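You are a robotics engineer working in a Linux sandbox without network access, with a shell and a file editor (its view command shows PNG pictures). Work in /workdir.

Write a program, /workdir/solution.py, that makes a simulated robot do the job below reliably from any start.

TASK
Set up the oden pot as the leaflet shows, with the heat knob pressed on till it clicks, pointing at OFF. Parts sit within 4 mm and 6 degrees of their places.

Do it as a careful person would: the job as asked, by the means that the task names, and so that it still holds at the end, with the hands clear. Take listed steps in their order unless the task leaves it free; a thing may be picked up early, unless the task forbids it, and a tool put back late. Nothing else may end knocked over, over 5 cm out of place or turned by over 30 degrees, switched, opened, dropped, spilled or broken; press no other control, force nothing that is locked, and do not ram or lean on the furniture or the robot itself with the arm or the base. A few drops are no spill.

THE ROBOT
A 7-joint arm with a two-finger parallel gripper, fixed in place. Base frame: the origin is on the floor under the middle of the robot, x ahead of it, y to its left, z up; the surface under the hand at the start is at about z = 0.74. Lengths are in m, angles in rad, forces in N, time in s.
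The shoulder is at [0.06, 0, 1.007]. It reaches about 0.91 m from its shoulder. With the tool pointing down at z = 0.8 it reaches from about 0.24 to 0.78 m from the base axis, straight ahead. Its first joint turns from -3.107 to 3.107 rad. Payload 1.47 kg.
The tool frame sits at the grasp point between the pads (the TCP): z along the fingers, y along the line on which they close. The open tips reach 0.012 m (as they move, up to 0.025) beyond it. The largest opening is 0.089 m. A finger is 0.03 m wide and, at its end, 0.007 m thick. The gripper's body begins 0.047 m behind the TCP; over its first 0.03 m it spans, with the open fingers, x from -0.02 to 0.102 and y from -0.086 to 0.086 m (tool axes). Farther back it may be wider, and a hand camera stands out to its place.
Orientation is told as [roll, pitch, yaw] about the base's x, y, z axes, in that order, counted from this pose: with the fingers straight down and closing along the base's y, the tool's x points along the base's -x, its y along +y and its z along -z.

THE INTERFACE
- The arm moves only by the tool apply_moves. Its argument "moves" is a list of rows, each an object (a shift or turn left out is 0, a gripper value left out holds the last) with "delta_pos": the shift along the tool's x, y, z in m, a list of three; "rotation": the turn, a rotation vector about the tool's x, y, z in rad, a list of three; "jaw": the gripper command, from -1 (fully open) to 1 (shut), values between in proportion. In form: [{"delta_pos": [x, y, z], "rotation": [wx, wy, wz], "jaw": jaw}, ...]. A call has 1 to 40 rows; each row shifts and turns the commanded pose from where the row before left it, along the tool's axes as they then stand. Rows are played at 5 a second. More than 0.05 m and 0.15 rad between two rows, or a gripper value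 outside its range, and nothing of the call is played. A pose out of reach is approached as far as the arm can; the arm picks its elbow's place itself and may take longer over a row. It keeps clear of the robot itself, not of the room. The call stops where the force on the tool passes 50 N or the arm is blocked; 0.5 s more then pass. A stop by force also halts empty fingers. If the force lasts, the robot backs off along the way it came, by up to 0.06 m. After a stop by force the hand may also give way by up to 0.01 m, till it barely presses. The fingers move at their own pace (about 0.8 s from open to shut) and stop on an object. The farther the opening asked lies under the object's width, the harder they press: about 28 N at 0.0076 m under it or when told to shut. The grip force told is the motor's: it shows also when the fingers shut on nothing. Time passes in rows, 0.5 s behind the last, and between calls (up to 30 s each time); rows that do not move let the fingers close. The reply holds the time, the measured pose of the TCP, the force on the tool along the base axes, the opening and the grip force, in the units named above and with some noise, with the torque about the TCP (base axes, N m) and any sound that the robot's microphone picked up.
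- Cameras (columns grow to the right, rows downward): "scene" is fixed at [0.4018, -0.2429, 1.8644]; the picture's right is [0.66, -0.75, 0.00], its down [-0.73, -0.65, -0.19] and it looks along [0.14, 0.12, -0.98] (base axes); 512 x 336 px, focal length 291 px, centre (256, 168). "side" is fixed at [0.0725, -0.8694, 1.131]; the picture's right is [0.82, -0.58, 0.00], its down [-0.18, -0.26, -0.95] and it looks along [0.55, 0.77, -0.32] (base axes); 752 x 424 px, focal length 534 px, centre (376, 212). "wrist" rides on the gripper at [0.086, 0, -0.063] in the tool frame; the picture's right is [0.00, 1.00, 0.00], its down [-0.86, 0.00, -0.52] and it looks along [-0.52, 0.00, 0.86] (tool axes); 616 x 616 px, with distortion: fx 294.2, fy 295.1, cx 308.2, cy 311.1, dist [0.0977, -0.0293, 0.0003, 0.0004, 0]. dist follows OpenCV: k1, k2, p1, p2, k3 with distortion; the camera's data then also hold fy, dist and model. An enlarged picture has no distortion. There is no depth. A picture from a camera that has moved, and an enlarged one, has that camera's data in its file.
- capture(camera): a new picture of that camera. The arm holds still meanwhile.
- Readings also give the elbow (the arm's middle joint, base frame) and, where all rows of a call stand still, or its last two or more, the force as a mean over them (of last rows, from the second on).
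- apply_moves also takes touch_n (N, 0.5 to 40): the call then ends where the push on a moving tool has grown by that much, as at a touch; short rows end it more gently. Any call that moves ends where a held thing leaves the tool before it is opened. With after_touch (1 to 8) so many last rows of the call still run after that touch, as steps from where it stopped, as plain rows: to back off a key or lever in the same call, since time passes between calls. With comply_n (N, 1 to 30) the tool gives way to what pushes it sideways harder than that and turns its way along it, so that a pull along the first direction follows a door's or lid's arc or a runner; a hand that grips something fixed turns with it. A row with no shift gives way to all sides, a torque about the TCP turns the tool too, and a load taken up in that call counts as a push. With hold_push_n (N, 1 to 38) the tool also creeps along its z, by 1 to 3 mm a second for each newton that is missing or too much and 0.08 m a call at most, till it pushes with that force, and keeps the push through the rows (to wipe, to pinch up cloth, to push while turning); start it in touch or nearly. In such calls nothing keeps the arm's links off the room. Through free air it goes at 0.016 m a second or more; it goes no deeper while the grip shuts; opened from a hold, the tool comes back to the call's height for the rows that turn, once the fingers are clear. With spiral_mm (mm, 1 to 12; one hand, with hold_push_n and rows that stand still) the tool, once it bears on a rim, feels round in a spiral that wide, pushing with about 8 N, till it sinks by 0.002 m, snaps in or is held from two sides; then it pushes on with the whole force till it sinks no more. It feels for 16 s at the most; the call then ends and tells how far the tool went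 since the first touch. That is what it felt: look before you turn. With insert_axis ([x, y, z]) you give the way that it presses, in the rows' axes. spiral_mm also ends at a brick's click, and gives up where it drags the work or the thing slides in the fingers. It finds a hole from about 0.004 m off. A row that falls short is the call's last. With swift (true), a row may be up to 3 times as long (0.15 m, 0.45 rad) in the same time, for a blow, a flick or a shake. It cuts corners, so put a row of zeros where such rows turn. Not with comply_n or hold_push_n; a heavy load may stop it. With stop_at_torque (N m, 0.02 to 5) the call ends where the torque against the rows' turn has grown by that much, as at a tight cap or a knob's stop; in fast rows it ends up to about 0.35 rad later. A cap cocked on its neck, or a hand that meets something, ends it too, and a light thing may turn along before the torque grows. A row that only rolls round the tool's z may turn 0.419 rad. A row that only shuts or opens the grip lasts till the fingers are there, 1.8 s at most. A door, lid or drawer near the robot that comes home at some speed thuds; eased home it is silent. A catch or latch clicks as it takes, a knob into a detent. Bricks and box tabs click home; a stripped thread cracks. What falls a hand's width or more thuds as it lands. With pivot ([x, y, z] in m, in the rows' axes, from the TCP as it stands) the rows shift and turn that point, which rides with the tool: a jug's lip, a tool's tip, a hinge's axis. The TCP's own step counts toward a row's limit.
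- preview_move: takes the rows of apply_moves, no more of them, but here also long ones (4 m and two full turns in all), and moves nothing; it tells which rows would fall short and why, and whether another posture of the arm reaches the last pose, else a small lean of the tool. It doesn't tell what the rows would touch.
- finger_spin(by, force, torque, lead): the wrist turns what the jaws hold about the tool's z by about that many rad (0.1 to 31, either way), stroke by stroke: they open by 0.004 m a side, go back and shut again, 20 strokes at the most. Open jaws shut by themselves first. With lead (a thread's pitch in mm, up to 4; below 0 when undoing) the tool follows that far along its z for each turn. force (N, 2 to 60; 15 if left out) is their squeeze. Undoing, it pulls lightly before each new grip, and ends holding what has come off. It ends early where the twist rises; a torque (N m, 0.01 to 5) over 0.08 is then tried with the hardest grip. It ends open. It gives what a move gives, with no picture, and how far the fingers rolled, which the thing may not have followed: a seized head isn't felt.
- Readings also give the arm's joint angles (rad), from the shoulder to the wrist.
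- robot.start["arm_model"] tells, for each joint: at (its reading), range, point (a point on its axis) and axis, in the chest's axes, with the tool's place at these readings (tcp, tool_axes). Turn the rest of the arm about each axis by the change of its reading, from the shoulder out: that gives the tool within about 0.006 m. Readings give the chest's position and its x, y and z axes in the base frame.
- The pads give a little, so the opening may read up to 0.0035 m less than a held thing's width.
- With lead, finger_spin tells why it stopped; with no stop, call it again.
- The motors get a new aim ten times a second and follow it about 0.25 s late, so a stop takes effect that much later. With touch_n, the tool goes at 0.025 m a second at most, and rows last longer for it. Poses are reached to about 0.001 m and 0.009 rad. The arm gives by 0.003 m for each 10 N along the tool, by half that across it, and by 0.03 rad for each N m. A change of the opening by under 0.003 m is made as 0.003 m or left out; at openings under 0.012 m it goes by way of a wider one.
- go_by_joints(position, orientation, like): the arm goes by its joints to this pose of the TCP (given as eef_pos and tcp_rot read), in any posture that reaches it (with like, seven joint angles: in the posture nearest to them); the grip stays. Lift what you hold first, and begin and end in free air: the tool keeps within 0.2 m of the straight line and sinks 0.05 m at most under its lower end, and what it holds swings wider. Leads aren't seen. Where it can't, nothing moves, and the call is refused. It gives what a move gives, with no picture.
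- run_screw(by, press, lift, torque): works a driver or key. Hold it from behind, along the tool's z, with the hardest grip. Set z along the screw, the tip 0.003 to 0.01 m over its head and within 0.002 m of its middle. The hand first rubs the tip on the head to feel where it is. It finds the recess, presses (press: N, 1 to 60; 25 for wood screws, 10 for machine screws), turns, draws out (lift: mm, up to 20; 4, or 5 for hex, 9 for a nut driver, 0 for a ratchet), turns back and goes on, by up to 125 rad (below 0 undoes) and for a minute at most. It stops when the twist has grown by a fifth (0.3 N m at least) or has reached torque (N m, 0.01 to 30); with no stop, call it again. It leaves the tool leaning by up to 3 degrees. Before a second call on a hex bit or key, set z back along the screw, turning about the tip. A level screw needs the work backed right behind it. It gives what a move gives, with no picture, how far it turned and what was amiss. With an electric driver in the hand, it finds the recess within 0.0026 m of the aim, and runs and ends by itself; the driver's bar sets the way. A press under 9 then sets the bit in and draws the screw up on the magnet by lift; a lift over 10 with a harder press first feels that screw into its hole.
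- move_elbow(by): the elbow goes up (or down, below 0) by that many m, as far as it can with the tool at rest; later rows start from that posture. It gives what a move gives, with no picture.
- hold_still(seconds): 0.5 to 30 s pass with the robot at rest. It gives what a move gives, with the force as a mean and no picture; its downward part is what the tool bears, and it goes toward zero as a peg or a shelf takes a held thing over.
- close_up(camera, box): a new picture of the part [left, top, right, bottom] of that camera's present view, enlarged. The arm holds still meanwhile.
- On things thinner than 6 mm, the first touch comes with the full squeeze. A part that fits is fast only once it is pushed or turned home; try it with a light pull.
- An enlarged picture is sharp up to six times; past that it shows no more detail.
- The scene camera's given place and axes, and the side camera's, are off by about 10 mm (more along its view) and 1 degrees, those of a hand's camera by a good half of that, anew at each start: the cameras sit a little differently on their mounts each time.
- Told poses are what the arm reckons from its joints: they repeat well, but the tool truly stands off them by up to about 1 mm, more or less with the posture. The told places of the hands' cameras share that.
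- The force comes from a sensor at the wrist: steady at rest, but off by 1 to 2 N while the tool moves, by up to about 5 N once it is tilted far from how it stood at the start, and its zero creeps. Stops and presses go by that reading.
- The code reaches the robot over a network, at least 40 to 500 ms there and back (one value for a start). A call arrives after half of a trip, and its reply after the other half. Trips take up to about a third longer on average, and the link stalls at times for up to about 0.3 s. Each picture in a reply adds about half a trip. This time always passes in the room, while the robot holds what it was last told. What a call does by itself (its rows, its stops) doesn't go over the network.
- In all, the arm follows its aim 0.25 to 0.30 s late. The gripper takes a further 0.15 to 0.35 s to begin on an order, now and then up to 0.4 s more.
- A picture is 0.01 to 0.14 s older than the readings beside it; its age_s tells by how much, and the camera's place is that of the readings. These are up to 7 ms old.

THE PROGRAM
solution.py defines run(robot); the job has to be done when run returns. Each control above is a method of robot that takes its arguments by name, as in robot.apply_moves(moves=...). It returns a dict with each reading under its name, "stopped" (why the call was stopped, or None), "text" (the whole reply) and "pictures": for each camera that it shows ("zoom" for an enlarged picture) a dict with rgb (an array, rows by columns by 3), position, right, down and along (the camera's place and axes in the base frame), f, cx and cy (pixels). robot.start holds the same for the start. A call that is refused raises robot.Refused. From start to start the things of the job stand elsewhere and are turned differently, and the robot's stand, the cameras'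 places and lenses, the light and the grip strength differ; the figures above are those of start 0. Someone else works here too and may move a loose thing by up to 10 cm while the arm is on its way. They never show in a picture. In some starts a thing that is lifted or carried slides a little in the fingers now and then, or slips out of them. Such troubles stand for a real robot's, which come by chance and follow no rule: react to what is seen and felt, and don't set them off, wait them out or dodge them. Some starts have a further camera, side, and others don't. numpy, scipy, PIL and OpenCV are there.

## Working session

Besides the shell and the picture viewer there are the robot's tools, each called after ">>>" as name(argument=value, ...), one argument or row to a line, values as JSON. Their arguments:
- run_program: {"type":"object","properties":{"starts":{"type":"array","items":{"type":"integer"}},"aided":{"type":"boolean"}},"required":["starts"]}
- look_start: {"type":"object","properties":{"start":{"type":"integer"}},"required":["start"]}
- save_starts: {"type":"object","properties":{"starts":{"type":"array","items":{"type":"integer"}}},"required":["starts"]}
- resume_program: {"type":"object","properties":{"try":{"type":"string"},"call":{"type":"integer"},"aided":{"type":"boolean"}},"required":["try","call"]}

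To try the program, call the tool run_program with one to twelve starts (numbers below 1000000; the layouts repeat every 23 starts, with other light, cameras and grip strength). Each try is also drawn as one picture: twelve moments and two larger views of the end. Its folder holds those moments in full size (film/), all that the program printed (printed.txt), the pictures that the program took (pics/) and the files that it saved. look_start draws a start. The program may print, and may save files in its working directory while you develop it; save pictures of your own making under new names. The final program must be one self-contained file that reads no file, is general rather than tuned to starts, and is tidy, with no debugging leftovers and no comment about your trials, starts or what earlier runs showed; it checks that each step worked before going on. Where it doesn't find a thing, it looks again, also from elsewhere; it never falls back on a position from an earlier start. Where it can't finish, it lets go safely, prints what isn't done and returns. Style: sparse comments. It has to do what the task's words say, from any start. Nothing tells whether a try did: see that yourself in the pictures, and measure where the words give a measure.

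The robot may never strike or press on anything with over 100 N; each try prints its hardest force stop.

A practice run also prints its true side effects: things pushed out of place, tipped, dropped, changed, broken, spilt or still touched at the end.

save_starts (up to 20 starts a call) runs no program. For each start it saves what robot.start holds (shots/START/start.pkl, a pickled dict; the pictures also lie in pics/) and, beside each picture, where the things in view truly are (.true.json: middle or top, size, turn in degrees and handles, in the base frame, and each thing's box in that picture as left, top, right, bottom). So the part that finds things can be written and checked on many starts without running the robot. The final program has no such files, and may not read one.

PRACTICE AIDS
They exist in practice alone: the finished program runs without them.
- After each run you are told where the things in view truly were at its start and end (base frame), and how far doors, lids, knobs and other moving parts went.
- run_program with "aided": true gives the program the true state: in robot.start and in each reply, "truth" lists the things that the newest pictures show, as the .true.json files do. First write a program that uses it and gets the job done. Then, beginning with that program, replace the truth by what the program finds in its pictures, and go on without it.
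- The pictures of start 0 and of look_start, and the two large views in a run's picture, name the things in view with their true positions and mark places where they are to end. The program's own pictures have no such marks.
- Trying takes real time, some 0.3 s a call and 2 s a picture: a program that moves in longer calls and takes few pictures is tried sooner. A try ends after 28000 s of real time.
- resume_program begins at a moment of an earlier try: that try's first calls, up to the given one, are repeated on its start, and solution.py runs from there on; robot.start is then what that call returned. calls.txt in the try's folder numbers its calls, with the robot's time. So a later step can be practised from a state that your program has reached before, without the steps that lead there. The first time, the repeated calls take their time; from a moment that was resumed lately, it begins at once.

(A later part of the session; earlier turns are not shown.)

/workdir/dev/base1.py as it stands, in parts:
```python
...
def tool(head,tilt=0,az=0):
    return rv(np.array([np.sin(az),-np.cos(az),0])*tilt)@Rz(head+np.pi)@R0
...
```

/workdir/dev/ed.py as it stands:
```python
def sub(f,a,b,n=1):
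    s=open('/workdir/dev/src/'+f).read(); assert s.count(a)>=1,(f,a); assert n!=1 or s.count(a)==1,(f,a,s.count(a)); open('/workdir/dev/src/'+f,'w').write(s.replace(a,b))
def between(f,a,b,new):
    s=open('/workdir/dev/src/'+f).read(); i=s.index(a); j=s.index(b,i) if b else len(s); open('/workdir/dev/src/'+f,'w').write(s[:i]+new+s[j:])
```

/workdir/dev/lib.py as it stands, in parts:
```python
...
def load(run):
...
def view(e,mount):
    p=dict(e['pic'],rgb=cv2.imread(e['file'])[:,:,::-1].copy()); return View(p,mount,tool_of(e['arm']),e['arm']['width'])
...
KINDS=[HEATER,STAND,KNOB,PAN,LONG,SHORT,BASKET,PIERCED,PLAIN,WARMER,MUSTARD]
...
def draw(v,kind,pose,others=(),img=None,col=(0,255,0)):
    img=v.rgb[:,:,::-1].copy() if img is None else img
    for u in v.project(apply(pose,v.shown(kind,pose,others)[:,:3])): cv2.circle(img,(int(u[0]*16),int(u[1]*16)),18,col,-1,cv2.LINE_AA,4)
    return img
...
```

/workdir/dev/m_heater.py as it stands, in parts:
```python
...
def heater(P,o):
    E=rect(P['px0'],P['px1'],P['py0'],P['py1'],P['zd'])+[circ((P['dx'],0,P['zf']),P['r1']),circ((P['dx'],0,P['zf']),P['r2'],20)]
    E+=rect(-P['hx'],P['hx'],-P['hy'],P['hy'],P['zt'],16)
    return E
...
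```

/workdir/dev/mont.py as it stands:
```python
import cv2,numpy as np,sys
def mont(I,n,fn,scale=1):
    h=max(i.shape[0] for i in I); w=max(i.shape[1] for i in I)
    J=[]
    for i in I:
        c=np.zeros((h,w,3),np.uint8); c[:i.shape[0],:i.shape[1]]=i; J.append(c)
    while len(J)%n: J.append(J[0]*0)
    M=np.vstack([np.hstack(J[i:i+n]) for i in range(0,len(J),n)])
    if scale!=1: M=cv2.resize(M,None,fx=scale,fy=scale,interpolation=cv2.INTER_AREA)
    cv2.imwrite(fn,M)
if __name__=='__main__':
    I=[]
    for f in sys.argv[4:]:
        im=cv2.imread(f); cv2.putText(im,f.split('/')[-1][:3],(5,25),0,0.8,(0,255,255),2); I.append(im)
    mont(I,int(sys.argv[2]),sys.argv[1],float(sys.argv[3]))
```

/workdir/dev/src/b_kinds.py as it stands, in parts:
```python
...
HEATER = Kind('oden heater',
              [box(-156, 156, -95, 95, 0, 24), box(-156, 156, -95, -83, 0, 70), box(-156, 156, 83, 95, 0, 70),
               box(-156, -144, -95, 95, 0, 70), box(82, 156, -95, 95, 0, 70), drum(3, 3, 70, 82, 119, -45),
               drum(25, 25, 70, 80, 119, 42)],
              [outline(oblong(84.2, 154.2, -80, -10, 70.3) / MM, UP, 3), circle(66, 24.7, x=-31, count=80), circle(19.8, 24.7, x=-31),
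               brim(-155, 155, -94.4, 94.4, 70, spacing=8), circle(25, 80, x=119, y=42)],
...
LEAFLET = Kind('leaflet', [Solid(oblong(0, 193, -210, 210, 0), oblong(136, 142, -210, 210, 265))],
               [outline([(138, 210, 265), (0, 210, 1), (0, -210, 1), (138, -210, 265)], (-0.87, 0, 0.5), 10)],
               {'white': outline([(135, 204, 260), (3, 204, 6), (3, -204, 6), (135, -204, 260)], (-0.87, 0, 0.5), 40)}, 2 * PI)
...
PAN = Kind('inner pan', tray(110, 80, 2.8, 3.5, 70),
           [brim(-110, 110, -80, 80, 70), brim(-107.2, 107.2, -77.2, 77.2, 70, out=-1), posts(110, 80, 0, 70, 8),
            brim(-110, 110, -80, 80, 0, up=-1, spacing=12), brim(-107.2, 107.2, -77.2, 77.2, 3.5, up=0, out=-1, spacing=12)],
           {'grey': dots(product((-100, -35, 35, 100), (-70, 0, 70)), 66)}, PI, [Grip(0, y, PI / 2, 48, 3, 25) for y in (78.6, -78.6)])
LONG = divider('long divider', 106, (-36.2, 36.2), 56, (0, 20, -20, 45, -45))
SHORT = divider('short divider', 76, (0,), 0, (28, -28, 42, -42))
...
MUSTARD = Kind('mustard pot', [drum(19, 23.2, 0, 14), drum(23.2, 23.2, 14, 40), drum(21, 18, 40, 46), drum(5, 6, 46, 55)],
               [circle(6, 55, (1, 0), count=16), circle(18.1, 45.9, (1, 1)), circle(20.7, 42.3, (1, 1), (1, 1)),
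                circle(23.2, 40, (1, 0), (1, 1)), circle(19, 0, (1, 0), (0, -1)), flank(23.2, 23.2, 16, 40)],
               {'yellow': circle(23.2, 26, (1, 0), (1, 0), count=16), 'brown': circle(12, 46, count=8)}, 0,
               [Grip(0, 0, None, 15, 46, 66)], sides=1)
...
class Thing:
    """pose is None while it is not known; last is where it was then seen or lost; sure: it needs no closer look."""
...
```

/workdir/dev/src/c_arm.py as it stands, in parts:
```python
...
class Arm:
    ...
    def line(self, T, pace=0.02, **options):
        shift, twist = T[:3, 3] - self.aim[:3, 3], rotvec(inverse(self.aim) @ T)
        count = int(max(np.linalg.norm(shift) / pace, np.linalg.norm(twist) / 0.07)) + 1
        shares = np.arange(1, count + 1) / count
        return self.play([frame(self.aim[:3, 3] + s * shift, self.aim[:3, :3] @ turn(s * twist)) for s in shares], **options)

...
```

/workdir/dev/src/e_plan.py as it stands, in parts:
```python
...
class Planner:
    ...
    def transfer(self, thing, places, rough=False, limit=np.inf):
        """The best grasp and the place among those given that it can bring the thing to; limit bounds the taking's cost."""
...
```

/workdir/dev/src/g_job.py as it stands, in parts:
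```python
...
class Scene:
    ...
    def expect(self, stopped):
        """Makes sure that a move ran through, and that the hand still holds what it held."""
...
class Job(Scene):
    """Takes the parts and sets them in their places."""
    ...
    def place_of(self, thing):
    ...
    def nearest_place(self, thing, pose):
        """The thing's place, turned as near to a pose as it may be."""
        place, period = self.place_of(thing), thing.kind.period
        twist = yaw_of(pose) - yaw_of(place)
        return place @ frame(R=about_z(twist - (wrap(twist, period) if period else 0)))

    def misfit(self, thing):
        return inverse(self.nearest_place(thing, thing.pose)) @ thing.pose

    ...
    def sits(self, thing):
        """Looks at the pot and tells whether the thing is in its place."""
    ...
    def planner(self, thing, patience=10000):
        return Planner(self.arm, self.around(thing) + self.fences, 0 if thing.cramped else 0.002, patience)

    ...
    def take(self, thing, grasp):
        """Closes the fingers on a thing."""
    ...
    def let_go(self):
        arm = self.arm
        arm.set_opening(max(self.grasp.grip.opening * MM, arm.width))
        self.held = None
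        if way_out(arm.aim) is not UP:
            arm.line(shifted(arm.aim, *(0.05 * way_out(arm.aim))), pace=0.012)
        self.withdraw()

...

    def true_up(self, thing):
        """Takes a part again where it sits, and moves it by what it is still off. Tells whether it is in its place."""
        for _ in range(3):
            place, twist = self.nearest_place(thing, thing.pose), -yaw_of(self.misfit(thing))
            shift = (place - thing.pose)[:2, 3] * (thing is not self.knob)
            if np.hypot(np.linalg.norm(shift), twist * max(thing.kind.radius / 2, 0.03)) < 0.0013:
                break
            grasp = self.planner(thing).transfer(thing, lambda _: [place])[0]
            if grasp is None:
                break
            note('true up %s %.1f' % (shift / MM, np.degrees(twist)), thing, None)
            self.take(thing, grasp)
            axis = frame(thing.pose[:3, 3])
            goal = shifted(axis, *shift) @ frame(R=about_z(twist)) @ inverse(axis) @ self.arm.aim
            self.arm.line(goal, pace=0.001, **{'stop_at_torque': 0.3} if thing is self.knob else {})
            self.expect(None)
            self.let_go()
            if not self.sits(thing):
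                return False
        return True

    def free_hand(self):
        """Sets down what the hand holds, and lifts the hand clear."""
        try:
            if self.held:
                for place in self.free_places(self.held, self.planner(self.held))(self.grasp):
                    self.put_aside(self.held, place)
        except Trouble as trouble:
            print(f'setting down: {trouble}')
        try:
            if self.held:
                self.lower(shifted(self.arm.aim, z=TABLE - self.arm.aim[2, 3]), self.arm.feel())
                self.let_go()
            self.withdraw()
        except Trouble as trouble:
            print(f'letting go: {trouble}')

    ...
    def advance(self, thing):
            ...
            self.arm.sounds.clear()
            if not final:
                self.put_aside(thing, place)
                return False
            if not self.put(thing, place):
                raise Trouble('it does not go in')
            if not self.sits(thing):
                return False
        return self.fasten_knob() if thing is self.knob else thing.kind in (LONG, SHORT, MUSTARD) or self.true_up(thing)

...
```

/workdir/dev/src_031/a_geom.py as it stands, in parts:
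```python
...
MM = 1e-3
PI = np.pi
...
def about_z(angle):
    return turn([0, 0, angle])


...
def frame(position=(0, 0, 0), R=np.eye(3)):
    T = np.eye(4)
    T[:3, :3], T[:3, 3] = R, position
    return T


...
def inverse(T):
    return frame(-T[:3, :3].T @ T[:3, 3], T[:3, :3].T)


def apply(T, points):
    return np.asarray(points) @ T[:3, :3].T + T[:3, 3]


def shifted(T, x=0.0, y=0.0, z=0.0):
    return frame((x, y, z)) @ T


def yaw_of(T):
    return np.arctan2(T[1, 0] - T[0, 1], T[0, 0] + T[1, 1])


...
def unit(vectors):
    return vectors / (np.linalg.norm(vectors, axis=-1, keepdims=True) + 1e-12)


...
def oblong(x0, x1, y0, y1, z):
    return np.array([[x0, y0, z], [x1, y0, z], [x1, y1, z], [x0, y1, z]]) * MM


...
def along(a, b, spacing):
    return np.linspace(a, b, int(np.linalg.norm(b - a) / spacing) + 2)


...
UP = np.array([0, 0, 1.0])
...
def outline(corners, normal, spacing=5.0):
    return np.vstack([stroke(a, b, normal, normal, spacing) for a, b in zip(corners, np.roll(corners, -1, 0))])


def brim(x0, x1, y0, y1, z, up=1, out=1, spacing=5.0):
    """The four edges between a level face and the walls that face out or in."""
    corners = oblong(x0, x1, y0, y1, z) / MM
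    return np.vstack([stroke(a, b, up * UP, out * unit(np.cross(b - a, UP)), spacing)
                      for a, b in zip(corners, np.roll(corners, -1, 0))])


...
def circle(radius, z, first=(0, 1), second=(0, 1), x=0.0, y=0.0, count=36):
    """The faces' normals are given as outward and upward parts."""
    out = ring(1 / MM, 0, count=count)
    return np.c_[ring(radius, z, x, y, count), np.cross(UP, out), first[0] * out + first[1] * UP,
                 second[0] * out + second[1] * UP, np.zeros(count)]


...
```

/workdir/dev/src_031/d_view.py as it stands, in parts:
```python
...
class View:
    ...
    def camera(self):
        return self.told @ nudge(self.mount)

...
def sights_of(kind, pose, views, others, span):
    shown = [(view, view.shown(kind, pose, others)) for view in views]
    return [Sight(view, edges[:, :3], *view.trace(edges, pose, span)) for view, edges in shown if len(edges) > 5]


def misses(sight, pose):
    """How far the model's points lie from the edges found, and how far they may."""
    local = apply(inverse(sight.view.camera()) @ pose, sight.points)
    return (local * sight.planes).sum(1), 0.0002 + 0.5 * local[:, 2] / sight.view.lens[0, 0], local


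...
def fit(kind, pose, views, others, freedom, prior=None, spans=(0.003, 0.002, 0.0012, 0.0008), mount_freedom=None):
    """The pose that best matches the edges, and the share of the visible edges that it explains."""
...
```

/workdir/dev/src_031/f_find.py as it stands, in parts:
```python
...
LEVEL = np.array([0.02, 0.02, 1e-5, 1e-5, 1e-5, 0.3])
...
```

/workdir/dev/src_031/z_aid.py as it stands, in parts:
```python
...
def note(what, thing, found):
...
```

```bash
cd /workdir/dev; cat > t43.py <<'E'
from lib import *
import copy
from multiprocessing import Pool
np.set_printoptions(precision=2,suppress=True,linewidth=200)
G={'label':outline(oblong(84.2, 154.2, -80, -10, 70.3) / MM, UP, 3),'ring66':circle(66, 24.7, x=-31, count=80),'ring20':circle(19.8, 24.7, x=-31),
   'brim':brim(-155, 155, -94.4, 94.4, 70, spacing=8),'pad':circle(25, 80, x=119, y=42)}
KN={k.name:k for k in KINDS+[LEAFLET]}
def one(run):
    P=load(run); out=[]
    for i,e in enumerate(P):
        nt=[n for n in e.get('notes',[]) if n[0]=='pot']
        if not nt or e['call']!='close_up' or nt[0][3][1]<.5: continue
        c=P[i-1]
        if 'world' not in c or 'truth' not in c: continue
        H=[t for t in c['truth'] if t['name']=='oden heater']
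        if not H: continue
        v=view(e,c['mount']); pose=nt[0][3][2]; others=[Thing(KN[n],p) for n,p in c['world'][1:] if p is not None]
        a=unit(-v.tool[:2,0]); M=np.array([a,[-a[1],a[0]]]); r={'all':M@(pose[:2,3]-H[0]['centre'][:2])*1000}
        for g,ed in G.items():
            k=copy.copy(HEATER); k.edges=ed
            p,q=fit(k,pose,[v],others,(pose,LEVEL*[.15,.15,1,1,1,1e-4]),spans=(.0012,.0008))
            if q>.45: r[g]=M@(p-pose)[:2,3]*1000
        # residuals of the brim's sides
        k=copy.copy(HEATER); k.edges=G['brim']; S=sights_of(k,pose,[v],others,.0015)
        if S:
            s=S[0]; miss,_,loc=misses(s,pose); nrm=(inverse(pose)@v.camera())[:3,:3]@s.planes.T
            eye=apply(inverse(pose),v.camera()[:3,3])
            for ax in (0,1):
                for sg in (1,-1):
                    m=(s.points[:,ax]*sg>(.154,.094)[ax])&(s.contrast>.3)
                    if m.sum()>4: r['brim %s %s'%('xy'[ax],'' if ax==0 else 'near' if eye[1]*sg>0 else 'far')]=np.array([np.median(-miss[m]/nrm[ax,m]*sg)*1000,0])
        out.append(r)
    return out
runs=[os.path.basename(d) for d in sorted(glob.glob('/workdir/runs/03[0-3]*')) if os.path.exists(d+'/log.pkl')]
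with Pool(6) as p: R=sum(p.map(one,runs),[])
for g in sorted({k for r in R for k in r}):
    v=np.array([r[g] for r in R if g in r]); print('%-12s n%3d'%(g,len(v)),v.mean(0),v.std(0))
E
nproc; time python t43.py
```

```text
2
all          n263 [-0.38 -0.01] [0.79 0.88]
brim         n260 [-0.1  -0.03] [0.15 0.28]
brim x       n260 [-0.  0.] [0.3 0. ]
brim y far   n258 [-0.07  0.  ] [0.36 0.  ]
brim y near  n259 [0.11 0.  ] [0.18 0.  ]
label        n258 [0.16 0.03] [0.13 0.13]
pad          n256 [-0.11 -0.04] [0.16 0.43]
ring20       n 45 [0.07 0.06] [0.13 0.1 ]
ring66       n 45 [0.08 0.06] [0.13 0.11]
real	0m8.083s
user	0m15.050s
sys	0m0.592s
```

```bash
cd /workdir/dev; cat > t44.py <<'E'
from lib import *
import copy
from multiprocessing import Pool
np.set_printoptions(precision=2,suppress=True,linewidth=200)
G={'outer':brim(-110, 110, -80, 80, 70),'inner':brim(-107.2, 107.2, -77.2, 77.2, 70, out=-1),'floor':brim(-107.2, 107.2, -77.2, 77.2, 3.5, up=0, out=-1, spacing=12)}
KN={k.name:k for k in KINDS+[LEAFLET]}
def one(run):
    P=load(run); out=[]
    for i,e in enumerate(P):
        nt=[n for n in e.get('notes',[]) if n[0].startswith('check') and n[1]=='inner pan']
        if not nt or P[i-2]['call']!='capture': continue
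        c=P[i-2]; Hn=[n for n in P[i-1].get('notes',[]) if n[0]=='pot']
        if not Hn: continue
        T={t['name']:t for t in c['truth']}; h,pose=Hn[0][3][2],nt[0][3][2]
        v=view(e,c['mount']); others=[Thing(HEATER,h)]
        a=unit(-v.tool[:2,0]); M=np.array([a,[-a[1],a[0]]]); true=np.array(T['inner pan']['centre'][:2])-T['oden heater']['centre'][:2]
        r={'all':M@((pose-h)[:2,3]-true)*1000}
        for g,ed in G.items():
            k=copy.copy(PAN); k.edges=ed; S=sights_of(k,pose,[v],others,.0012)
            if not S: continue
            s=S[0]; miss,_,loc=misses(s,pose); nrm=(inverse(pose)@v.camera())[:3,:3]@s.planes.T
            eye=apply(inverse(pose),v.camera()[:3,3]); rt=(inverse(pose)@v.camera())[0,0]
            for ax in (0,1):
                for sg in (1,-1):
                    m=(s.points[:,ax]*sg>np.abs(ed[:,ax]).max()-1e-5)&(s.contrast>.3)
                    if m.sum()>4: r['%s %s %s'%(g,'xy'[ax],('right' if rt*sg>0 else 'left') if ax==0 else 'near' if eye[1]*sg>0 else 'far')]=np.array([np.median(-miss[m]/nrm[ax,m]*sg)*1000,np.median(s.contrast[m])])
        out.append(r)
        if run=='033_start260': cv2.imwrite('/workdir/pics/a.png',cv2.resize(draw(v,PAN,pose,others),None,fx=1.6,fy=1.6))
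    return out
runs=[os.path.basename(d) for d in sorted(glob.glob('/workdir/runs/03[0-3]*')+glob.glob('/workdir/runs/029*')) if os.path.exists(d+'/log.pkl')]
with Pool(2) as p: R=sum(p.map(one,runs),[])
for g in sorted({k for r in R for k in r}):
    v=np.array([r[g] for r in R if g in r]); print('%-16s n%3d'%(g,len(v)),v.mean(0),v.std(0))
E
rm -f ../pics/a.png; time python t44.py
```

```text
all              n 33 [0.47 0.26] [0.53 0.52]
floor x left     n 32 [0.36 1.05] [0.31 0.37]
floor x right    n 32 [0.23 0.81] [0.28 0.32]
floor y far      n 32 [0.7  0.67] [0.3  0.15]
inner x left     n 33 [0.17 1.61] [0.3  0.69]
inner x right    n 33 [0.19 3.13] [0.28 1.04]
inner y far      n 33 [-0.03  2.27] [0.26 1.2 ]
inner y near     n 33 [-0.03  1.5 ] [0.2 0.5]
outer x left     n 33 [-0.03  2.81] [0.29 0.54]
outer x right    n 33 [-0.21  2.8 ] [0.25 0.5 ]
outer y far      n 33 [-0.19  2.05] [0.23 0.88]
outer y near     n 33 [-0.09  3.47] [0.21 0.36]
real	0m1.458s
user	0m2.108s
sys	0m0.175s
```

View /workdir/pics/a.png

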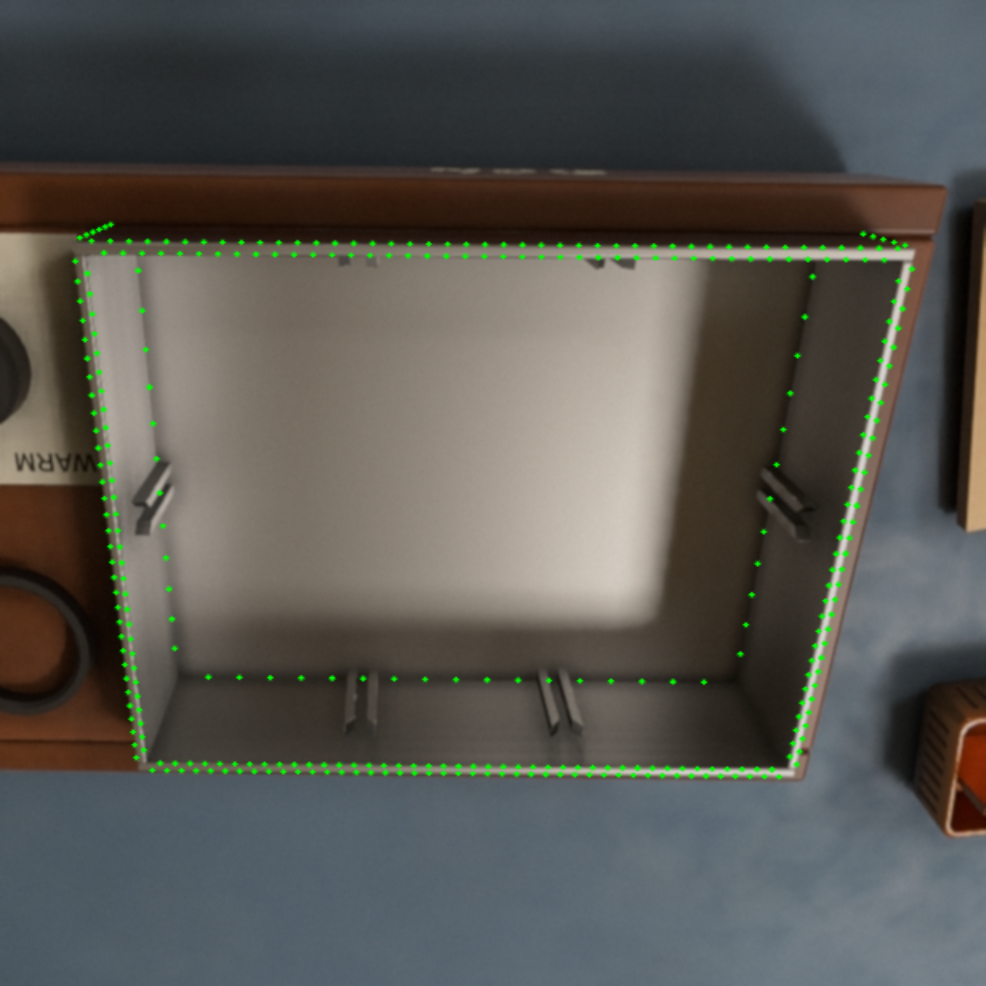

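```bash
cd /workdir/dev; cat > t45.py <<'E'
from lib import *
np.set_printoptions(precision=2,suppress=True,linewidth=200)
A=[];B=[];Bp=[];Ap=[]
for d in sorted(glob.glob('/workdir/runs/03[0-3]*')+glob.glob('/workdir/runs/02[89]*')):
    if not os.path.exists(d+'/log.pkl'): continue
    L=pickle.load(open(d+'/log.pkl','rb')); cap=None; a_=[];b_=[]; h=None
    for i,e in enumerate(L):
        if e['call']=='capture' and 'truth' in e: cap=e
        for n in e.get('notes',[]):
            if cap is None or 'hold' in cap: continue
            T={t['name']:t for t in cap['truth']}
            if 'oden heater' not in T: continue
            R=Rotation.from_euler('xyz',cap['arm']['tcp_rot']).as_matrix()@np.diag([-1.,1,-1]); a=unit(-R[:2,0]); M=np.array([a,[-a[1],a[0]]])
            if n[0]=='pot' and n[3][1]>.4:
                h=n[3][2]; a_.append(np.c_[M.T,h[:2,:2]]); b_.append((h[:2,3]-T['oden heater']['centre'][:2])*1000)
            if n[0].startswith('check') and n[1]=='inner pan' and h is not None:
                Ap.append(np.c_[M.T,h[:2,:2]]); Bp.append(((n[3][2]-h)[:2,3]-T['inner pan']['centre'][:2]+np.array(T['oden heater']['centre'][:2]))*1000)
    if a_: A.append(a_[0]);B.append(b_[0]); print(d[-12:],'yaw %.0f'%np.degrees(yaw_of(h)),'side %.1f'%(a_[0][:,0]@a_[0][:,3]),end=' | ')
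print()
for a,b in ((A,B),(Ap,Bp)):
    x,res,*_=np.linalg.lstsq(np.vstack(a),np.hstack(b),rcond=None); print('ahead,left,hx,hy',x,'sd',np.sqrt(res/len(a)/2),'se',np.sqrt(np.diag(np.linalg.inv(np.vstack(a).T@np.vstack(a)))*res/len(a)/2))
E
python t45.py
```

```text
028_start230 yaw 84 side 1.0 | 028_start231 yaw -172 side -1.0 | 028_start232 yaw 61 side 1.0 | 028_start233 yaw -86 side -1.0 | 028_start234 yaw -92 side -1.0 | 028_start235 yaw -89 side -1.0 | 029_start230 yaw 85 side 1.0 | 029_start231 yaw -172 side -1.0 | 029_start232 yaw 62 side 1.0 | 029_start236 yaw -9 side -1.0 | 029_start237 yaw 80 side 1.0 | 029_start238 yaw -160 side -1.0 | 030_start236 yaw -10 side -1.0 | 030_start240 yaw -87 side -1.0 | 030_start241 yaw -170 side -1.0 | 030_start242 yaw 26 side 1.0 | 030_start243 yaw -92 side -1.0 | 031_start245 yaw 161 side 1.0 | 031_start247 yaw -170 side -1.0 | 031_start248 yaw -90 side -1.0 | 031_start249 yaw -140 side -1.0 | 032_start246 yaw 20 side 1.0 | 032_start249 yaw -140 side -1.0 | 032_start250 yaw -92 side -1.0 | 032_start251 yaw -87 side -1.0 | 032_start252 yaw 84 side 1.0 | 032_start253 yaw 85 side 1.0 | 033_start246 yaw 20 side 1.0 | 033_start249 yaw -141 side -1.0 | 033_start252 yaw 85 side 1.0 | 033_start254 yaw -172 side -1.0 | 033_start257 yaw -92 side -1.0 | 033_start260 yaw 80 side 1.0 | 
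ahead,left,hx,hy [-0.27 -0.09 -0.13 -0.25] sd [0.86] se [0.15 0.15 0.15 0.15]
ahead,left,hx,hy [ 0.49  0.24 -0.1   0.25] sd [0.47] se [0.08 0.08 0.08 0.08]
```

```bash
cd /workdir/dev; cat > t46.py <<'E'
from lib import *
import copy
from multiprocessing import Pool
np.set_printoptions(precision=2,suppress=True,linewidth=200)
KN={k.name:k for k in KINDS+[LEAFLET]}
def one(run):
    P=load(run); out=[]
    for i,e in enumerate(P):
        nt=[n for n in e.get('notes',[]) if n[0]=='pot']
        if not nt or e['call']!='close_up' or nt[0][3][1]<.5: continue
        c=P[i-1]
        if 'world' not in c or 'truth' not in c: continue
        v=view(e,c['mount']); w=view(c,c['mount']); pose=nt[0][3][2]; others=[Thing(KN[n],p) for n,p in c['world'][1:] if p is not None]
        a=unit(-v.tool[:2,0]); M=np.array([a,[-a[1],a[0]]]); r={}
        f=lambda k,pose,V,o: fit(k,pose,V,o,(pose,LEVEL*[.15,.15,1,1,1,.05]),spans=(.0012,.0008))[0]
        pz=f(HEATER,pose,[v],others)
        r['heater wide-zoom']=M@(f(HEATER,pose,[w],others)-pz)[:2,3]*1000
        if i+1<len(P):
            nt=[n for n in P[i+1].get('notes',[]) if n[0].startswith('check')]
            if nt and nt[0][3][1]>.6 and 'divider' not in nt[0][1]:
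                k=KN[nt[0][1]]; z=view(P[i+1],c['mount']); p=nt[0][3][2]; o=[Thing(HEATER,pose)]+[t for t in others if t.kind is not k]
                pp=f(k,p,[z],o)
                r['part wide-zoom2']=M@(f(k,p,[w],o)-pp)[:2,3]*1000
                r['part zoom1-zoom2']=M@(f(k,p,[v],o)-pp)[:2,3]*1000
        out.append(r)
    return out
runs=[os.path.basename(d) for d in sorted(glob.glob('/workdir/runs/03[0-3]*')) if os.path.exists(d+'/log.pkl')]
with Pool(2) as p: R=sum(p.map(one,runs),[])
for g in sorted({k for r in R for k in r}):
    v=np.array([r[g] for r in R if g in r]); print('%-18s n%3d'%(g,len(v)),v.mean(0),v.std(0))
E
time python t46.py
```

```text
heater wide-zoom   n263 [-0.03 -0.01] [0.29 0.17]
part wide-zoom2    n183 [0.11 0.09] [0.34 0.28]
part zoom1-zoom2   n183 [0.04 0.05] [0.15 0.17]
real	0m15.739s
user	0m27.950s
sys	0m0.735s
```

```bash
cd /workdir/dev; cp -r src src_033; python - <<'E'
from ed import *
f='src/g_job.py'
between(f,'    def true_up(self, thing):','    def free_hand(self):','''    def true_up(self, thing):
        """Takes a part again where it sits, and moves it by what it is still off; a divider takes the pan along.
        Tells whether it is in its place."""
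        guide, limit = (self.pan, 0.0019) if thing in self.dividers else (thing, 0.0009 if thing is self.pan else 0.0013)
        for _ in range(3):
            shift = (self.place_of(guide) - guide.pose)[:2, 3] * (thing is not self.knob)
            twist = -yaw_of(self.misfit(guide))
            if np.hypot(np.linalg.norm(shift), twist * max(guide.kind.radius / 2, 0.03)) < limit:
                break
            grasp = self.planner(thing).transfer(thing, lambda _: [self.nearest_place(thing, thing.pose)])[0]
            if grasp is None:
                break
            note('true up %s %.1f' % (shift / MM, np.degrees(twist)), thing, None)
            self.take(thing, grasp)
            axis = frame(guide.pose[:3, 3])
            goal = shifted(axis, *shift) @ frame(R=about_z(twist)) @ inverse(axis) @ self.arm.aim
            self.arm.line(goal, pace=0.001, **{'stop_at_torque': 0.3} if thing is self.knob else {})
            self.expect(None)
            self.let_go()
            if not self.sits(thing):
                return False
        return True

''')
sub(f,"thing.kind in (LONG, SHORT, MUSTARD) or self.true_up(thing)","thing is self.mustard or self.true_up(thing)")
E
grep -n "def free_hand" src/g_job.py; cat ed.py
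cat > src/x2.py <<'E'

def _tu(job, thing, _tu=Job.true_up):
    if thing in job.dividers and not getattr(thing, 'forced', 0):
        thing.forced = 1; rnd = job.__dict__.setdefault('rnd', np.random.default_rng(int(job.heater.pose[0, 3] * 1e6)))
        grasp = job.planner(thing).transfer(thing, lambda _: [job.nearest_place(thing, thing.pose)])[0]
        job.take(thing, grasp); a = rnd.uniform(0, 2 * PI)
        job.arm.line(shifted(job.arm.aim, .0035 * np.cos(a), .0035 * np.sin(a)), pace=.001); job.expect(None); job.let_go()
        note('forced shove', thing, None)
        if not job.sits(thing): return False
    return _tu(job, thing)
Job.true_up = _tu
Job.pending = lambda job: [part for part in job.parts[1:6] if not part.placed]
E
sh build.sh x2.py
```

```text
723:    def free_hand(self):
def sub(f,a,b,n=1):
    s=open('/workdir/dev/src/'+f).read(); assert s.count(a)>=1,(f,a); assert n!=1 or s.count(a)==1,(f,a,s.count(a)); open('/workdir/dev/src/'+f,'w').write(s.replace(a,b))
def between(f,a,b,new):
    s=open('/workdir/dev/src/'+f).read(); i=s.index(a); j=s.index(b,i) if b else len(s); open('/workdir/dev/src/'+f,'w').write(s[:i]+new+s[j:])Traceback (most recent call last):
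  File "<stdin>", line 3, in <module>
  File "/workdir/dev/ed.py", line 4, in between
    s=open('/workdir/dev/src/'+f).read(); i=s.index(a); j=s.index(b,i) if b else len(s); open('/workdir/dev/src/'+f,'w').write(s[:i]+new+s[j:])
      ~~~~^^^^^^^^^^^^^^^^^^^^^^^
FileNotFoundError: [Errno 2] No such file or directory: '/workdir/dev/src/src/g_job.py'
```

```bash
cd /workdir/dev; python - <<'E'
from ed import *
f='g_job.py'
between(f,'    def true_up(self, thing):','    def free_hand(self):','''    def true_up(self, thing):
        """Takes a part again where it sits, and moves it by what it is still off; a divider takes the pan along.
        Tells whether it is in its place."""
        guide, limit = (self.pan, 0.0019) if thing in self.dividers else (thing, 0.0009 if thing is self.pan else 0.0013)
        for _ in range(3):
            shift = (self.place_of(guide) - guide.pose)[:2, 3] * (thing is not self.knob)
            twist = -yaw_of(self.misfit(guide))
            if np.hypot(np.linalg.norm(shift), twist * max(guide.kind.radius / 2, 0.03)) < limit:
                break
            grasp = self.planner(thing).transfer(thing, lambda _: [self.nearest_place(thing, thing.pose)])[0]
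            if grasp is None:
                break
            note('true up %s %.1f' % (shift / MM, np.degrees(twist)), thing, None)
            self.take(thing, grasp)
            axis = frame(guide.pose[:3, 3])
            goal = shifted(axis, *shift) @ frame(R=about_z(twist)) @ inverse(axis) @ self.arm.aim
            self.arm.line(goal, pace=0.001, **{'stop_at_torque': 0.3} if thing is self.knob else {})
            self.expect(None)
            self.let_go()
            if not self.sits(thing):
                return False
        return True

''')
sub(f,"thing.kind in (LONG, SHORT, MUSTARD) or self.true_up(thing)","thing is self.mustard or self.true_up(thing)")
E
sed -i 's/job.parts\[1:6\]/job.parts[1:5]/' src/x2.py; sh build.sh x2.py
```

```text
(no output)
```

>>> run_program(
  starts=[255,256,258,259],
  aided=true,
)

```text
start 255: the program ran to its end; ended at 394 s after 263 calls; force stops 0; side effects: none; picture: runs/034_start255/film.png
truly, at the start (base frame, m): oden heater middle [0.376, -0.037, 0.781], turned 61.0 degrees; inner pan middle [0.422, 0.324, 0.775], turned 99.0 degrees; long divider middle [0.662, 0.095, 0.778], turned -71.0 degrees; short divider middle [0.594, 0.072, 0.778], turned -71.0 degrees; short divider middle [0.628, 0.083, 0.778], turned -71.0 degrees; tofu basket middle [0.528, -0.424, 0.768], turned -92.0 degrees; pierced lid middle [0.366, -0.348, 0.758], turned 123.0 degrees; plain lid middle [0.695, -0.354, 0.758], turned 155.0 degrees; sake warmer middle [0.602, -0.102, 0.802], turned 159.0 degrees; mustard pot middle [0.673, -0.193, 0.767], turned -170.0 degrees; heat knob middle [0.483, -0.516, 0.75], turned 48.0 degrees; divider stand middle [0.626, 0.083, 0.752], turned -71.0 degrees
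truly, at the end (base frame, m): oden heater middle [0.376, -0.037, 0.781], turned 61.0 degrees; inner pan middle [0.361, -0.066, 0.799], turned 61.0 degrees; long divider middle [0.361, -0.067, 0.796], turned 61.0 degrees; short divider middle [0.344, -0.099, 0.796], turned 151.0 degrees; short divider middle [0.378, -0.035, 0.796], turned -29.0 degrees; tofu basket middle [0.528, -0.424, 0.768], turned -92.0 degrees; pierced lid middle [0.366, -0.348, 0.758], turned 123.0 degrees; plain lid middle [0.695, -0.354, 0.758], turned 155.0 degrees; sake warmer middle [0.602, -0.102, 0.802], turned 159.0 degrees; mustard pot middle [0.673, -0.193, 0.767], turned -170.0 degrees; heat knob middle [0.483, -0.516, 0.75], turned 48.0 degrees; divider stand middle [0.626, 0.083, 0.752], turned -71.0 degrees
real 363 cpu 58 calls 263 MB 397

start 256: the program ran to its end; ended at 324 s after 215 calls; force stops 0; side effects: none; picture: runs/034_start256/film.png
truly, at the start (base frame, m): oden heater middle [0.483, 0.099, 0.781], turned -86.0 degrees; inner pan middle [0.434, 0.428, 0.775], turned 44.0 degrees; long divider middle [0.72, 0.26, 0.778], turned -63.0 degrees; short divider middle [0.656, 0.227, 0.778], turned -63.0 degrees; short divider middle [0.688, 0.243, 0.778], turned -63.0 degrees; tofu basket middle [0.74, -0.257, 0.768], turned 66.0 degrees; pierced lid middle [0.347, -0.185, 0.758], turned 177.0 degrees; plain lid middle [0.614, -0.183, 0.758], turned 170.0 degrees; sake warmer middle [0.701, -0.038, 0.802], turned 48.0 degrees; mustard pot middle [0.575, -0.425, 0.767], turned 108.0 degrees; heat knob middle [0.636, -0.329, 0.75], turned 22.0 degrees; divider stand middle [0.686, 0.242, 0.752], turned -63.0 degrees
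truly, at the end (base frame, m): oden heater middle [0.483, 0.099, 0.781], turned -86.0 degrees; inner pan middle [0.48, 0.129, 0.799], turned 95.0 degrees; long divider middle [0.48, 0.128, 0.796], turned 95.0 degrees; short divider middle [0.476, 0.164, 0.796], turned 5.0 degrees; short divider middle [0.483, 0.093, 0.796], turned 5.0 degrees; tofu basket middle [0.74, -0.257, 0.768], turned 66.0 degrees; pierced lid middle [0.347, -0.185, 0.758], turned 177.0 degrees; plain lid middle [0.614, -0.183, 0.758], turned 170.0 degrees; sake warmer middle [0.701, -0.038, 0.802], turned 48.0 degrees; mustard pot middle [0.575, -0.425, 0.767], turned 108.0 degrees; heat knob middle [0.636, -0.329, 0.75], turned 22.0 degrees; divider stand middle [0.686, 0.242, 0.752], turned -63.0 degrees
real 310 cpu 50 calls 215 MB 416

start 258: the program ran to its end; ended at 360 s after 231 calls; force stops 0; side effects: none; picture: runs/034_start258/film.png
truly, at the start (base frame, m): oden heater middle [0.545, -0.114, 0.781], turned -89.0 degrees; inner pan middle [0.398, 0.189, 0.775], turned -23.0 degrees; long divider middle [0.724, 0.219, 0.778], turned -60.0 degrees; short divider middle [0.661, 0.183, 0.778], turned -60.0 degrees; short divider middle [0.692, 0.201, 0.778], turned -60.0 degrees; tofu basket middle [0.652, -0.636, 0.768], turned 69.0 degrees; pierced lid middle [0.557, -0.378, 0.758], turned 11.0 degrees; plain lid middle [0.731, -0.297, 0.758], turned 1.0 degrees; sake warmer middle [0.723, -0.162, 0.802], turned 11.0 degrees; mustard pot middle [0.672, -0.529, 0.767], turned 118.0 degrees; heat knob middle [0.567, -0.51, 0.75], turned 17.0 degrees
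truly, at the end (base frame, m): oden heater middle [0.545, -0.114, 0.781], turned -89.0 degrees; inner pan middle [0.545, -0.084, 0.799], turned -90.0 degrees; long divider middle [0.546, -0.084, 0.796], turned -90.0 degrees; short divider middle [0.546, -0.048, 0.796], turned 1.0 degrees; short divider middle [0.546, -0.121, 0.796], turned 1.0 degrees; tofu basket middle [0.652, -0.636, 0.768], turned 69.0 degrees; pierced lid middle [0.557, -0.378, 0.758], turned 11.0 degrees; plain lid middle [0.731, -0.297, 0.758], turned 1.0 degrees; sake warmer middle [0.723, -0.162, 0.802], turned 11.0 degrees; mustard pot middle [0.672, -0.529, 0.767], turned 118.0 degrees; heat knob middle [0.567, -0.51, 0.75], turned 17.0 degrees; leaflet middle [0.918, -0.144, 0.873], turned -93.0 degrees
real 336 cpu 54 calls 231 MB 384

start 259: the program ran to its end; ended at 369 s after 242 calls; force stops 0; side effects: none; picture: runs/034_start259/film.png
truly, at the start (base frame, m): oden heater middle [0.504, -0.062, 0.781], turned -9.0 degrees; inner pan middle [0.434, 0.267, 0.775], turned -22.0 degrees; long divider middle [0.739, 0.217, 0.778], turned -73.0 degrees; short divider middle [0.67, 0.196, 0.778], turned -73.0 degrees; short divider middle [0.705, 0.206, 0.778], turned -73.0 degrees; tofu basket middle [0.379, -0.504, 0.768], turned 105.0 degrees; pierced lid middle [0.346, -0.298, 0.758], turned 106.0 degrees; plain lid middle [0.605, -0.376, 0.758], turned -35.0 degrees; sake warmer middle [0.772, -0.352, 0.802], turned 97.0 degrees; mustard pot middle [0.594, -0.566, 0.767], turned -82.0 degrees; heat knob middle [0.474, -0.524, 0.75], turned 67.0 degrees; divider stand middle [0.703, 0.206, 0.752], turned -73.0 degrees
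truly, at the end (base frame, m): oden heater middle [0.504, -0.062, 0.781], turned -9.0 degrees; inner pan middle [0.474, -0.058, 0.799], turned -10.0 degrees; long divider middle [0.474, -0.058, 0.796], turned 170.0 degrees; short divider middle [0.439, -0.052, 0.796], turned 80.0 degrees; short divider middle [0.509, -0.065, 0.796], turned -100.0 degrees; tofu basket middle [0.379, -0.504, 0.768], turned 105.0 degrees; pierced lid middle [0.346, -0.298, 0.758], turned 106.0 degrees; plain lid middle [0.605, -0.376, 0.758], turned -35.0 degrees; sake warmer middle [0.772, -0.352, 0.802], turned 97.0 degrees; mustard pot middle [0.594, -0.566, 0.767], turned -82.0 degrees; heat knob middle [0.474, -0.524, 0.75], turned 67.0 degrees
real 341 cpu 52 calls 242 MB 377
```

```bash
cd /workdir/dev; python t41.py 034; for r in ../runs/034*; do echo $r; grep -E "true up|confirm|rival|TROUBLE|forced|spiral|check|measure free" $r/dev.txt | sed 's/  */ /g' | cut -c1-130 | grep -v "inner pan: c" | head -40; done 2>&1 | head -120
```

```text
034_start255 in +0.2 -1.9 | in -0.3 -1.0 | lo -0.3 -1.1 | lo +0.2 -1.9 | sh +0.2 -2.0 | sh -0.8 -0.1 | sh -1.6 -0.9 | sh -1.6 -0.6
      end inn -1.6 -0.6 | lon -2.5 -1.1 | sho- -2.6 -1.4 | sho+ -2.5 -0.8
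034_start256 in -0.1 +0.3 | lo -0.1 +0.3 | lo -1.1 -0.7 | sh -1.1 +0.3 | sh -1.1 +0.3 | sh -1.1 +0.3 | sh +0.9 -0.8
      end inn +0.9 -0.8 | lon +1.9 -0.9 | sho- +1.9 -2.3 | sho+ +0.8 -0.4
034_start258 in -1.0 +0.6 | lo +0.0 +0.4 | lo +1.0 -0.6 | sh +1.0 -0.6 | sh +1.0 -0.6 | sh +1.0 -0.6 | sh +1.0 +0.4
      end inn +1.0 +0.4 | lon +1.0 +1.4 | sho- +1.2 +2.0 | sho+ +1.8 +0.9
034_start259 in -0.2 -0.8 | in +0.6 +0.2 | lo +0.6 +0.2 | lo +0.4 +1.2 | sh +0.4 +1.3 | sh -0.2 -1.0 | sh -0.2 -1.0 | sh +0.7 -0.8
      end inn +0.7 -0.8 | lon +0.7 -0.8 | sho- +1.4 -0.5 | sho+ +0.2 -2.2
../runs/034_start255
79/23 inner pan: true up [-1. -0.06] -0.0
109/32 long divider: confirm s0.00 q0.45 moved [ 0.3 0.3 -0. ] err [-0.2 -0.1 0.3] y-0.0 t4/4
130/36 long divider: check free 0.71 s0.00 q0.69 moved [-0.7 -1.2 -0.5] err [ 0. -0.5 -0.5] y-0.2 t0/0
134/37 long divider: confirm s0.00 q0.69 moved [-0.1 -0. 0.1] err [-0.1 -0.5 -0.4] y-0.1 t0/0
134/37 long divider: rival s0.39 q0.63 moved [-16.7 -23.9 0. ] err [-16.6 -24.4 -0.5] y-0.4 t0/0 <<<
141/37 long divider: forced shove
146/40 long divider: check free 0.64 s0.00 q0.63 moved [ 0.2 -0.3 0.3] err [-0.5 -0.8 -0.5] y0.4 t0/0
159/45 short divider: confirm s0.00 q0.57 moved [ 0.4 -0.2 -0. ] err [-0.2 -0.1 0.3] y-0.1 t4/4
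181/49 short divider: check free 0.83 s0.00 q0.84 moved [-0.8 -0.6 -0.5] err [-0.3 -1.2 -0.5] y0.5 t0/0
186/50 short divider: confirm s0.00 q0.79 moved [0.4 0.7 0. ] err [ 0.1 -0.6 -0.5] y0.3 t0/0
195/50 short divider: forced shove
200/53 short divider: check free 0.85 s0.00 q0.51 moved [-0.2 -0.6 0.3] err [ 0.8 -0.5 -0.5] y0.3 t0/0
212/59 short divider: measure free s1.56 q0.77 moved [-0.8 -0.6 2.4] err [ 0.2 -0.3 1.6] y0.3 t0/0
225/64 short divider: confirm s0.00 q0.56 moved [0.7 0. 0. ] err [-0. -0.7 0.1] y-0.1 t4/4
245/68 short divider: check free 0.51 s0.00 q0.55 moved [-0.2 -0.8 -0.9] err [-0.8 -0.5 -0.5] y0.0 t0/0
250/69 short divider: confirm s0.00 q0.81 moved [0. 0.5 0. ] err [-0.7 0. -0.5] y-0.1 t0/0
257/69 short divider: forced shove
262/72 short divider: check free 0.54 s0.00 q0.54 moved [ 0.1 -0.9 -0.1] err [-0.3 -0.8 -0.5] y0.2 t0/0
../runs/034_start256
80/26 long divider: confirm s0.00 q0.64 moved [ 0.1 -0.1 0. ] err [-0. -1.2 0. ] y0.1 t4/4
100/30 long divider: check free 0.72 s0.00 q0.73 moved [-0.4 0.7 -0.1] err [-0.5 0.5 -0.5] y0.1 t0/0
104/31 long divider: confirm s0.00 q0.82 moved [ 0.3 -0.6 0. ] err [-0.2 -0.1 -0.5] y0.6 t0/0
111/31 long divider: forced shove
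116/34 long divider: check free 0.75 s0.00 q0.76 moved [-0.5 0.4 -0.1] err [-0.5 0.6 -0.5] y-0.5 t0/0
128/39 short divider: confirm s0.00 q0.62 moved [ 0.2 -0.2 0. ] err [ 0.2 -0.7 -0.3] y0.1 t4/4
148/43 short divider: check free 0.90 s0.00 q0.96 moved [-0.5 -0.3 -0.6] err [ 0.2 -0.9 -0.5] y0.1 t0/0
153/44 short divider: confirm s0.00 q0.93 moved [-0. -0. 0.] err [ 0.2 -0.9 -0.5] y0.1 t0/0
160/44 short divider: forced shove
165/47 short divider: check free 0.86 s0.00 q0.95 moved [ 0.1 0.1 -0.2] err [-0.7 -0.3 -0.5] y0.4 t0/0
177/52 short divider: confirm s0.00 q0.58 moved [-0.1 -0.2 0. ] err [-0.2 -1.2 -0. ] y0.1 t4/4
197/56 short divider: check free 0.73 s0.00 q0.70 moved [-0.9 0.1 -0.3] err [-0.5 -0.6 -0.5] y-0.6 t0/0
202/57 short divider: confirm s0.00 q0.91 moved [ 0. -0.7 0. ] err [-0.5 -1.2 -0.5] y-0.5 t0/0
209/57 short divider: forced shove
214/60 short divider: check free 0.50 s0.00 q0.57 moved [4.3 0.7 0.4] err [ 3.4 0. -0.5] y-0.6 t0/0 <<<
../runs/034_start258
93/32 long divider: confirm s0.00 q0.44 moved [0.1 0.3 0. ] err [-0.5 0.7 0.3] y0.1 t4/4
114/36 long divider: check free 0.59 s0.00 q0.59 moved [ 0.3 -0.3 -1.7] err [ 0.5 0.5 -0.5] y-0.1 t0/0
118/37 long divider: confirm s0.00 q0.77 moved [ 0.1 -0.5 -0. ] err [ 0.6 0. -0.5] y-0.1 t0/0
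125/37 long divider: forced shove
130/40 long divider: check free 0.63 s0.00 q0.61 moved [-0.1 0.4 -0.3] err [ 0.4 0.4 -0.5] y-0.2 t0/0
143/45 short divider: confirm s0.00 q0.57 moved [0.1 0.4 0. ] err [ 0.3 0.8 -0.1] y0.2 t4/4
163/49 short divider: check free 0.93 s0.00 q0.92 moved [ 0.5 0.1 -0.6] err [ 0.1 0.6 -0.5] y-0.4 t0/0
167/50 short divider: confirm s0.00 q0.83 moved [-0.2 -0.2 0. ] err [-0.1 0.4 -0.5] y-0.5 t0/0
174/50 short divider: forced shove
179/53 short divider: check free 0.92 s0.00 q0.91 moved [-0.2 0.2 0.2] err [ 0.1 0.5 -0.5] y-0.2 t0/0
191/58 short divider: confirm s0.00 q0.52 moved [ 0.4 -0. 0. ] err [0.3 0.4 0.1] y0.2 t4/4
214/62 short divider: check free 0.68 s0.00 q0.63 moved [-0.5 0.4 -1.6] err [-0.7 0.6 -0.5] y-0.1 t0/0
218/63 short divider: confirm s0.00 q0.92 moved [ 0. -0.7 0. ] err [-0.7 -0.1 -0.5] y-0.3 t0/0
225/63 short divider: forced shove
230/66 short divider: check free 0.67 s0.00 q0.66 moved [-0.2 0.1 -0.1] err [-0.6 0.5 -0.5] y-0.2 t0/0
../runs/034_start259
74/23 inner pan: true up [0.75 1.54] -0.4
103/32 long divider: confirm s0.00 q0.54 moved [-0.1 0. 0. ] err [ 0.3 -0.4 0.2] y-0.3 t4/4
123/36 long divider: check free 0.74 s0.00 q0.75 moved [-0. -0.7 -0.4] err [-0.2 -0.6 -0.5] y-0.1 t0/0
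127/37 long divider: confirm s0.00 q0.91 moved [0.2 0.6 0. ] err [-0.1 0. -0.5] y-0.1 t0/0
134/37 long divider: forced shove
139/40 long divider: check free 0.68 s0.00 q0.73 moved [-0.6 -0.3 -0.8] err [ 0.1 -0.6 -0.5] y-0.2 t0/0
152/45 short divider: confirm s0.00 q0.54 moved [-0.3 -0.1 0. ] err [-0.6 0.1 -0.1] y-0.2 t4/4
172/49 short divider: check free 0.96 s0.00 q0.97 moved [-0.2 -1.1 0.3] err [-0.2 -0.6 -0.5] y-0.1 t0/0
176/50 short divider: confirm s0.00 q0.76 moved [-0.3 0.4 0. ] err [-0.4 -0.2 -0.5] y-0.1 t0/0
183/50 short divider: forced shove
189/53 short divider: check free 0.96 s0.00 q0.96 moved [-0. 0.9 -0.3] err [ 0. 1.1 -0.5] y0.5 t0/0
201/58 short divider: confirm s0.00 q0.56 moved [-0.1 -0.1 0. ] err [ 0.1 -0.3 0. ] y-0.2 t4/4
222/62 short divider: check free 0.44 s0.00 q0.55 moved [ 0.2 2.5 -0.1] err [ 0.7 2.2 -0.5] y0.2 t0/0
228/63 short divider: confirm s0.00 q0.88 moved [ 0.3 -0.1 -0. ] err [ 0.9 2.1 -0.5] y0.3 t0/0
235/63 short divider: forced shove
241/66 short divider: check free 0.46 s0.00 q0.59 moved [-0.5 -0.4 0.3] err [ 0.5 1.2 -0.5] y0.3 t0/0
```

```bash
cd /workdir/dev; python - <<'E'
from ed import *
f='g_job.py'
sub(f,"""            axis = frame(guide.pose[:3, 3])
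            goal = shifted(axis, *shift) @""","""            axis, play = frame(guide.pose[:3, 3]), 0.001 * unit(shift) * (guide is not thing)
            goal = shifted(axis, *(shift + play)) @""")
E
sed -i 's/\.0035 \*/.0055 */g' src/x2.py; sh build.sh x2.py
```

```text
(no output)
```

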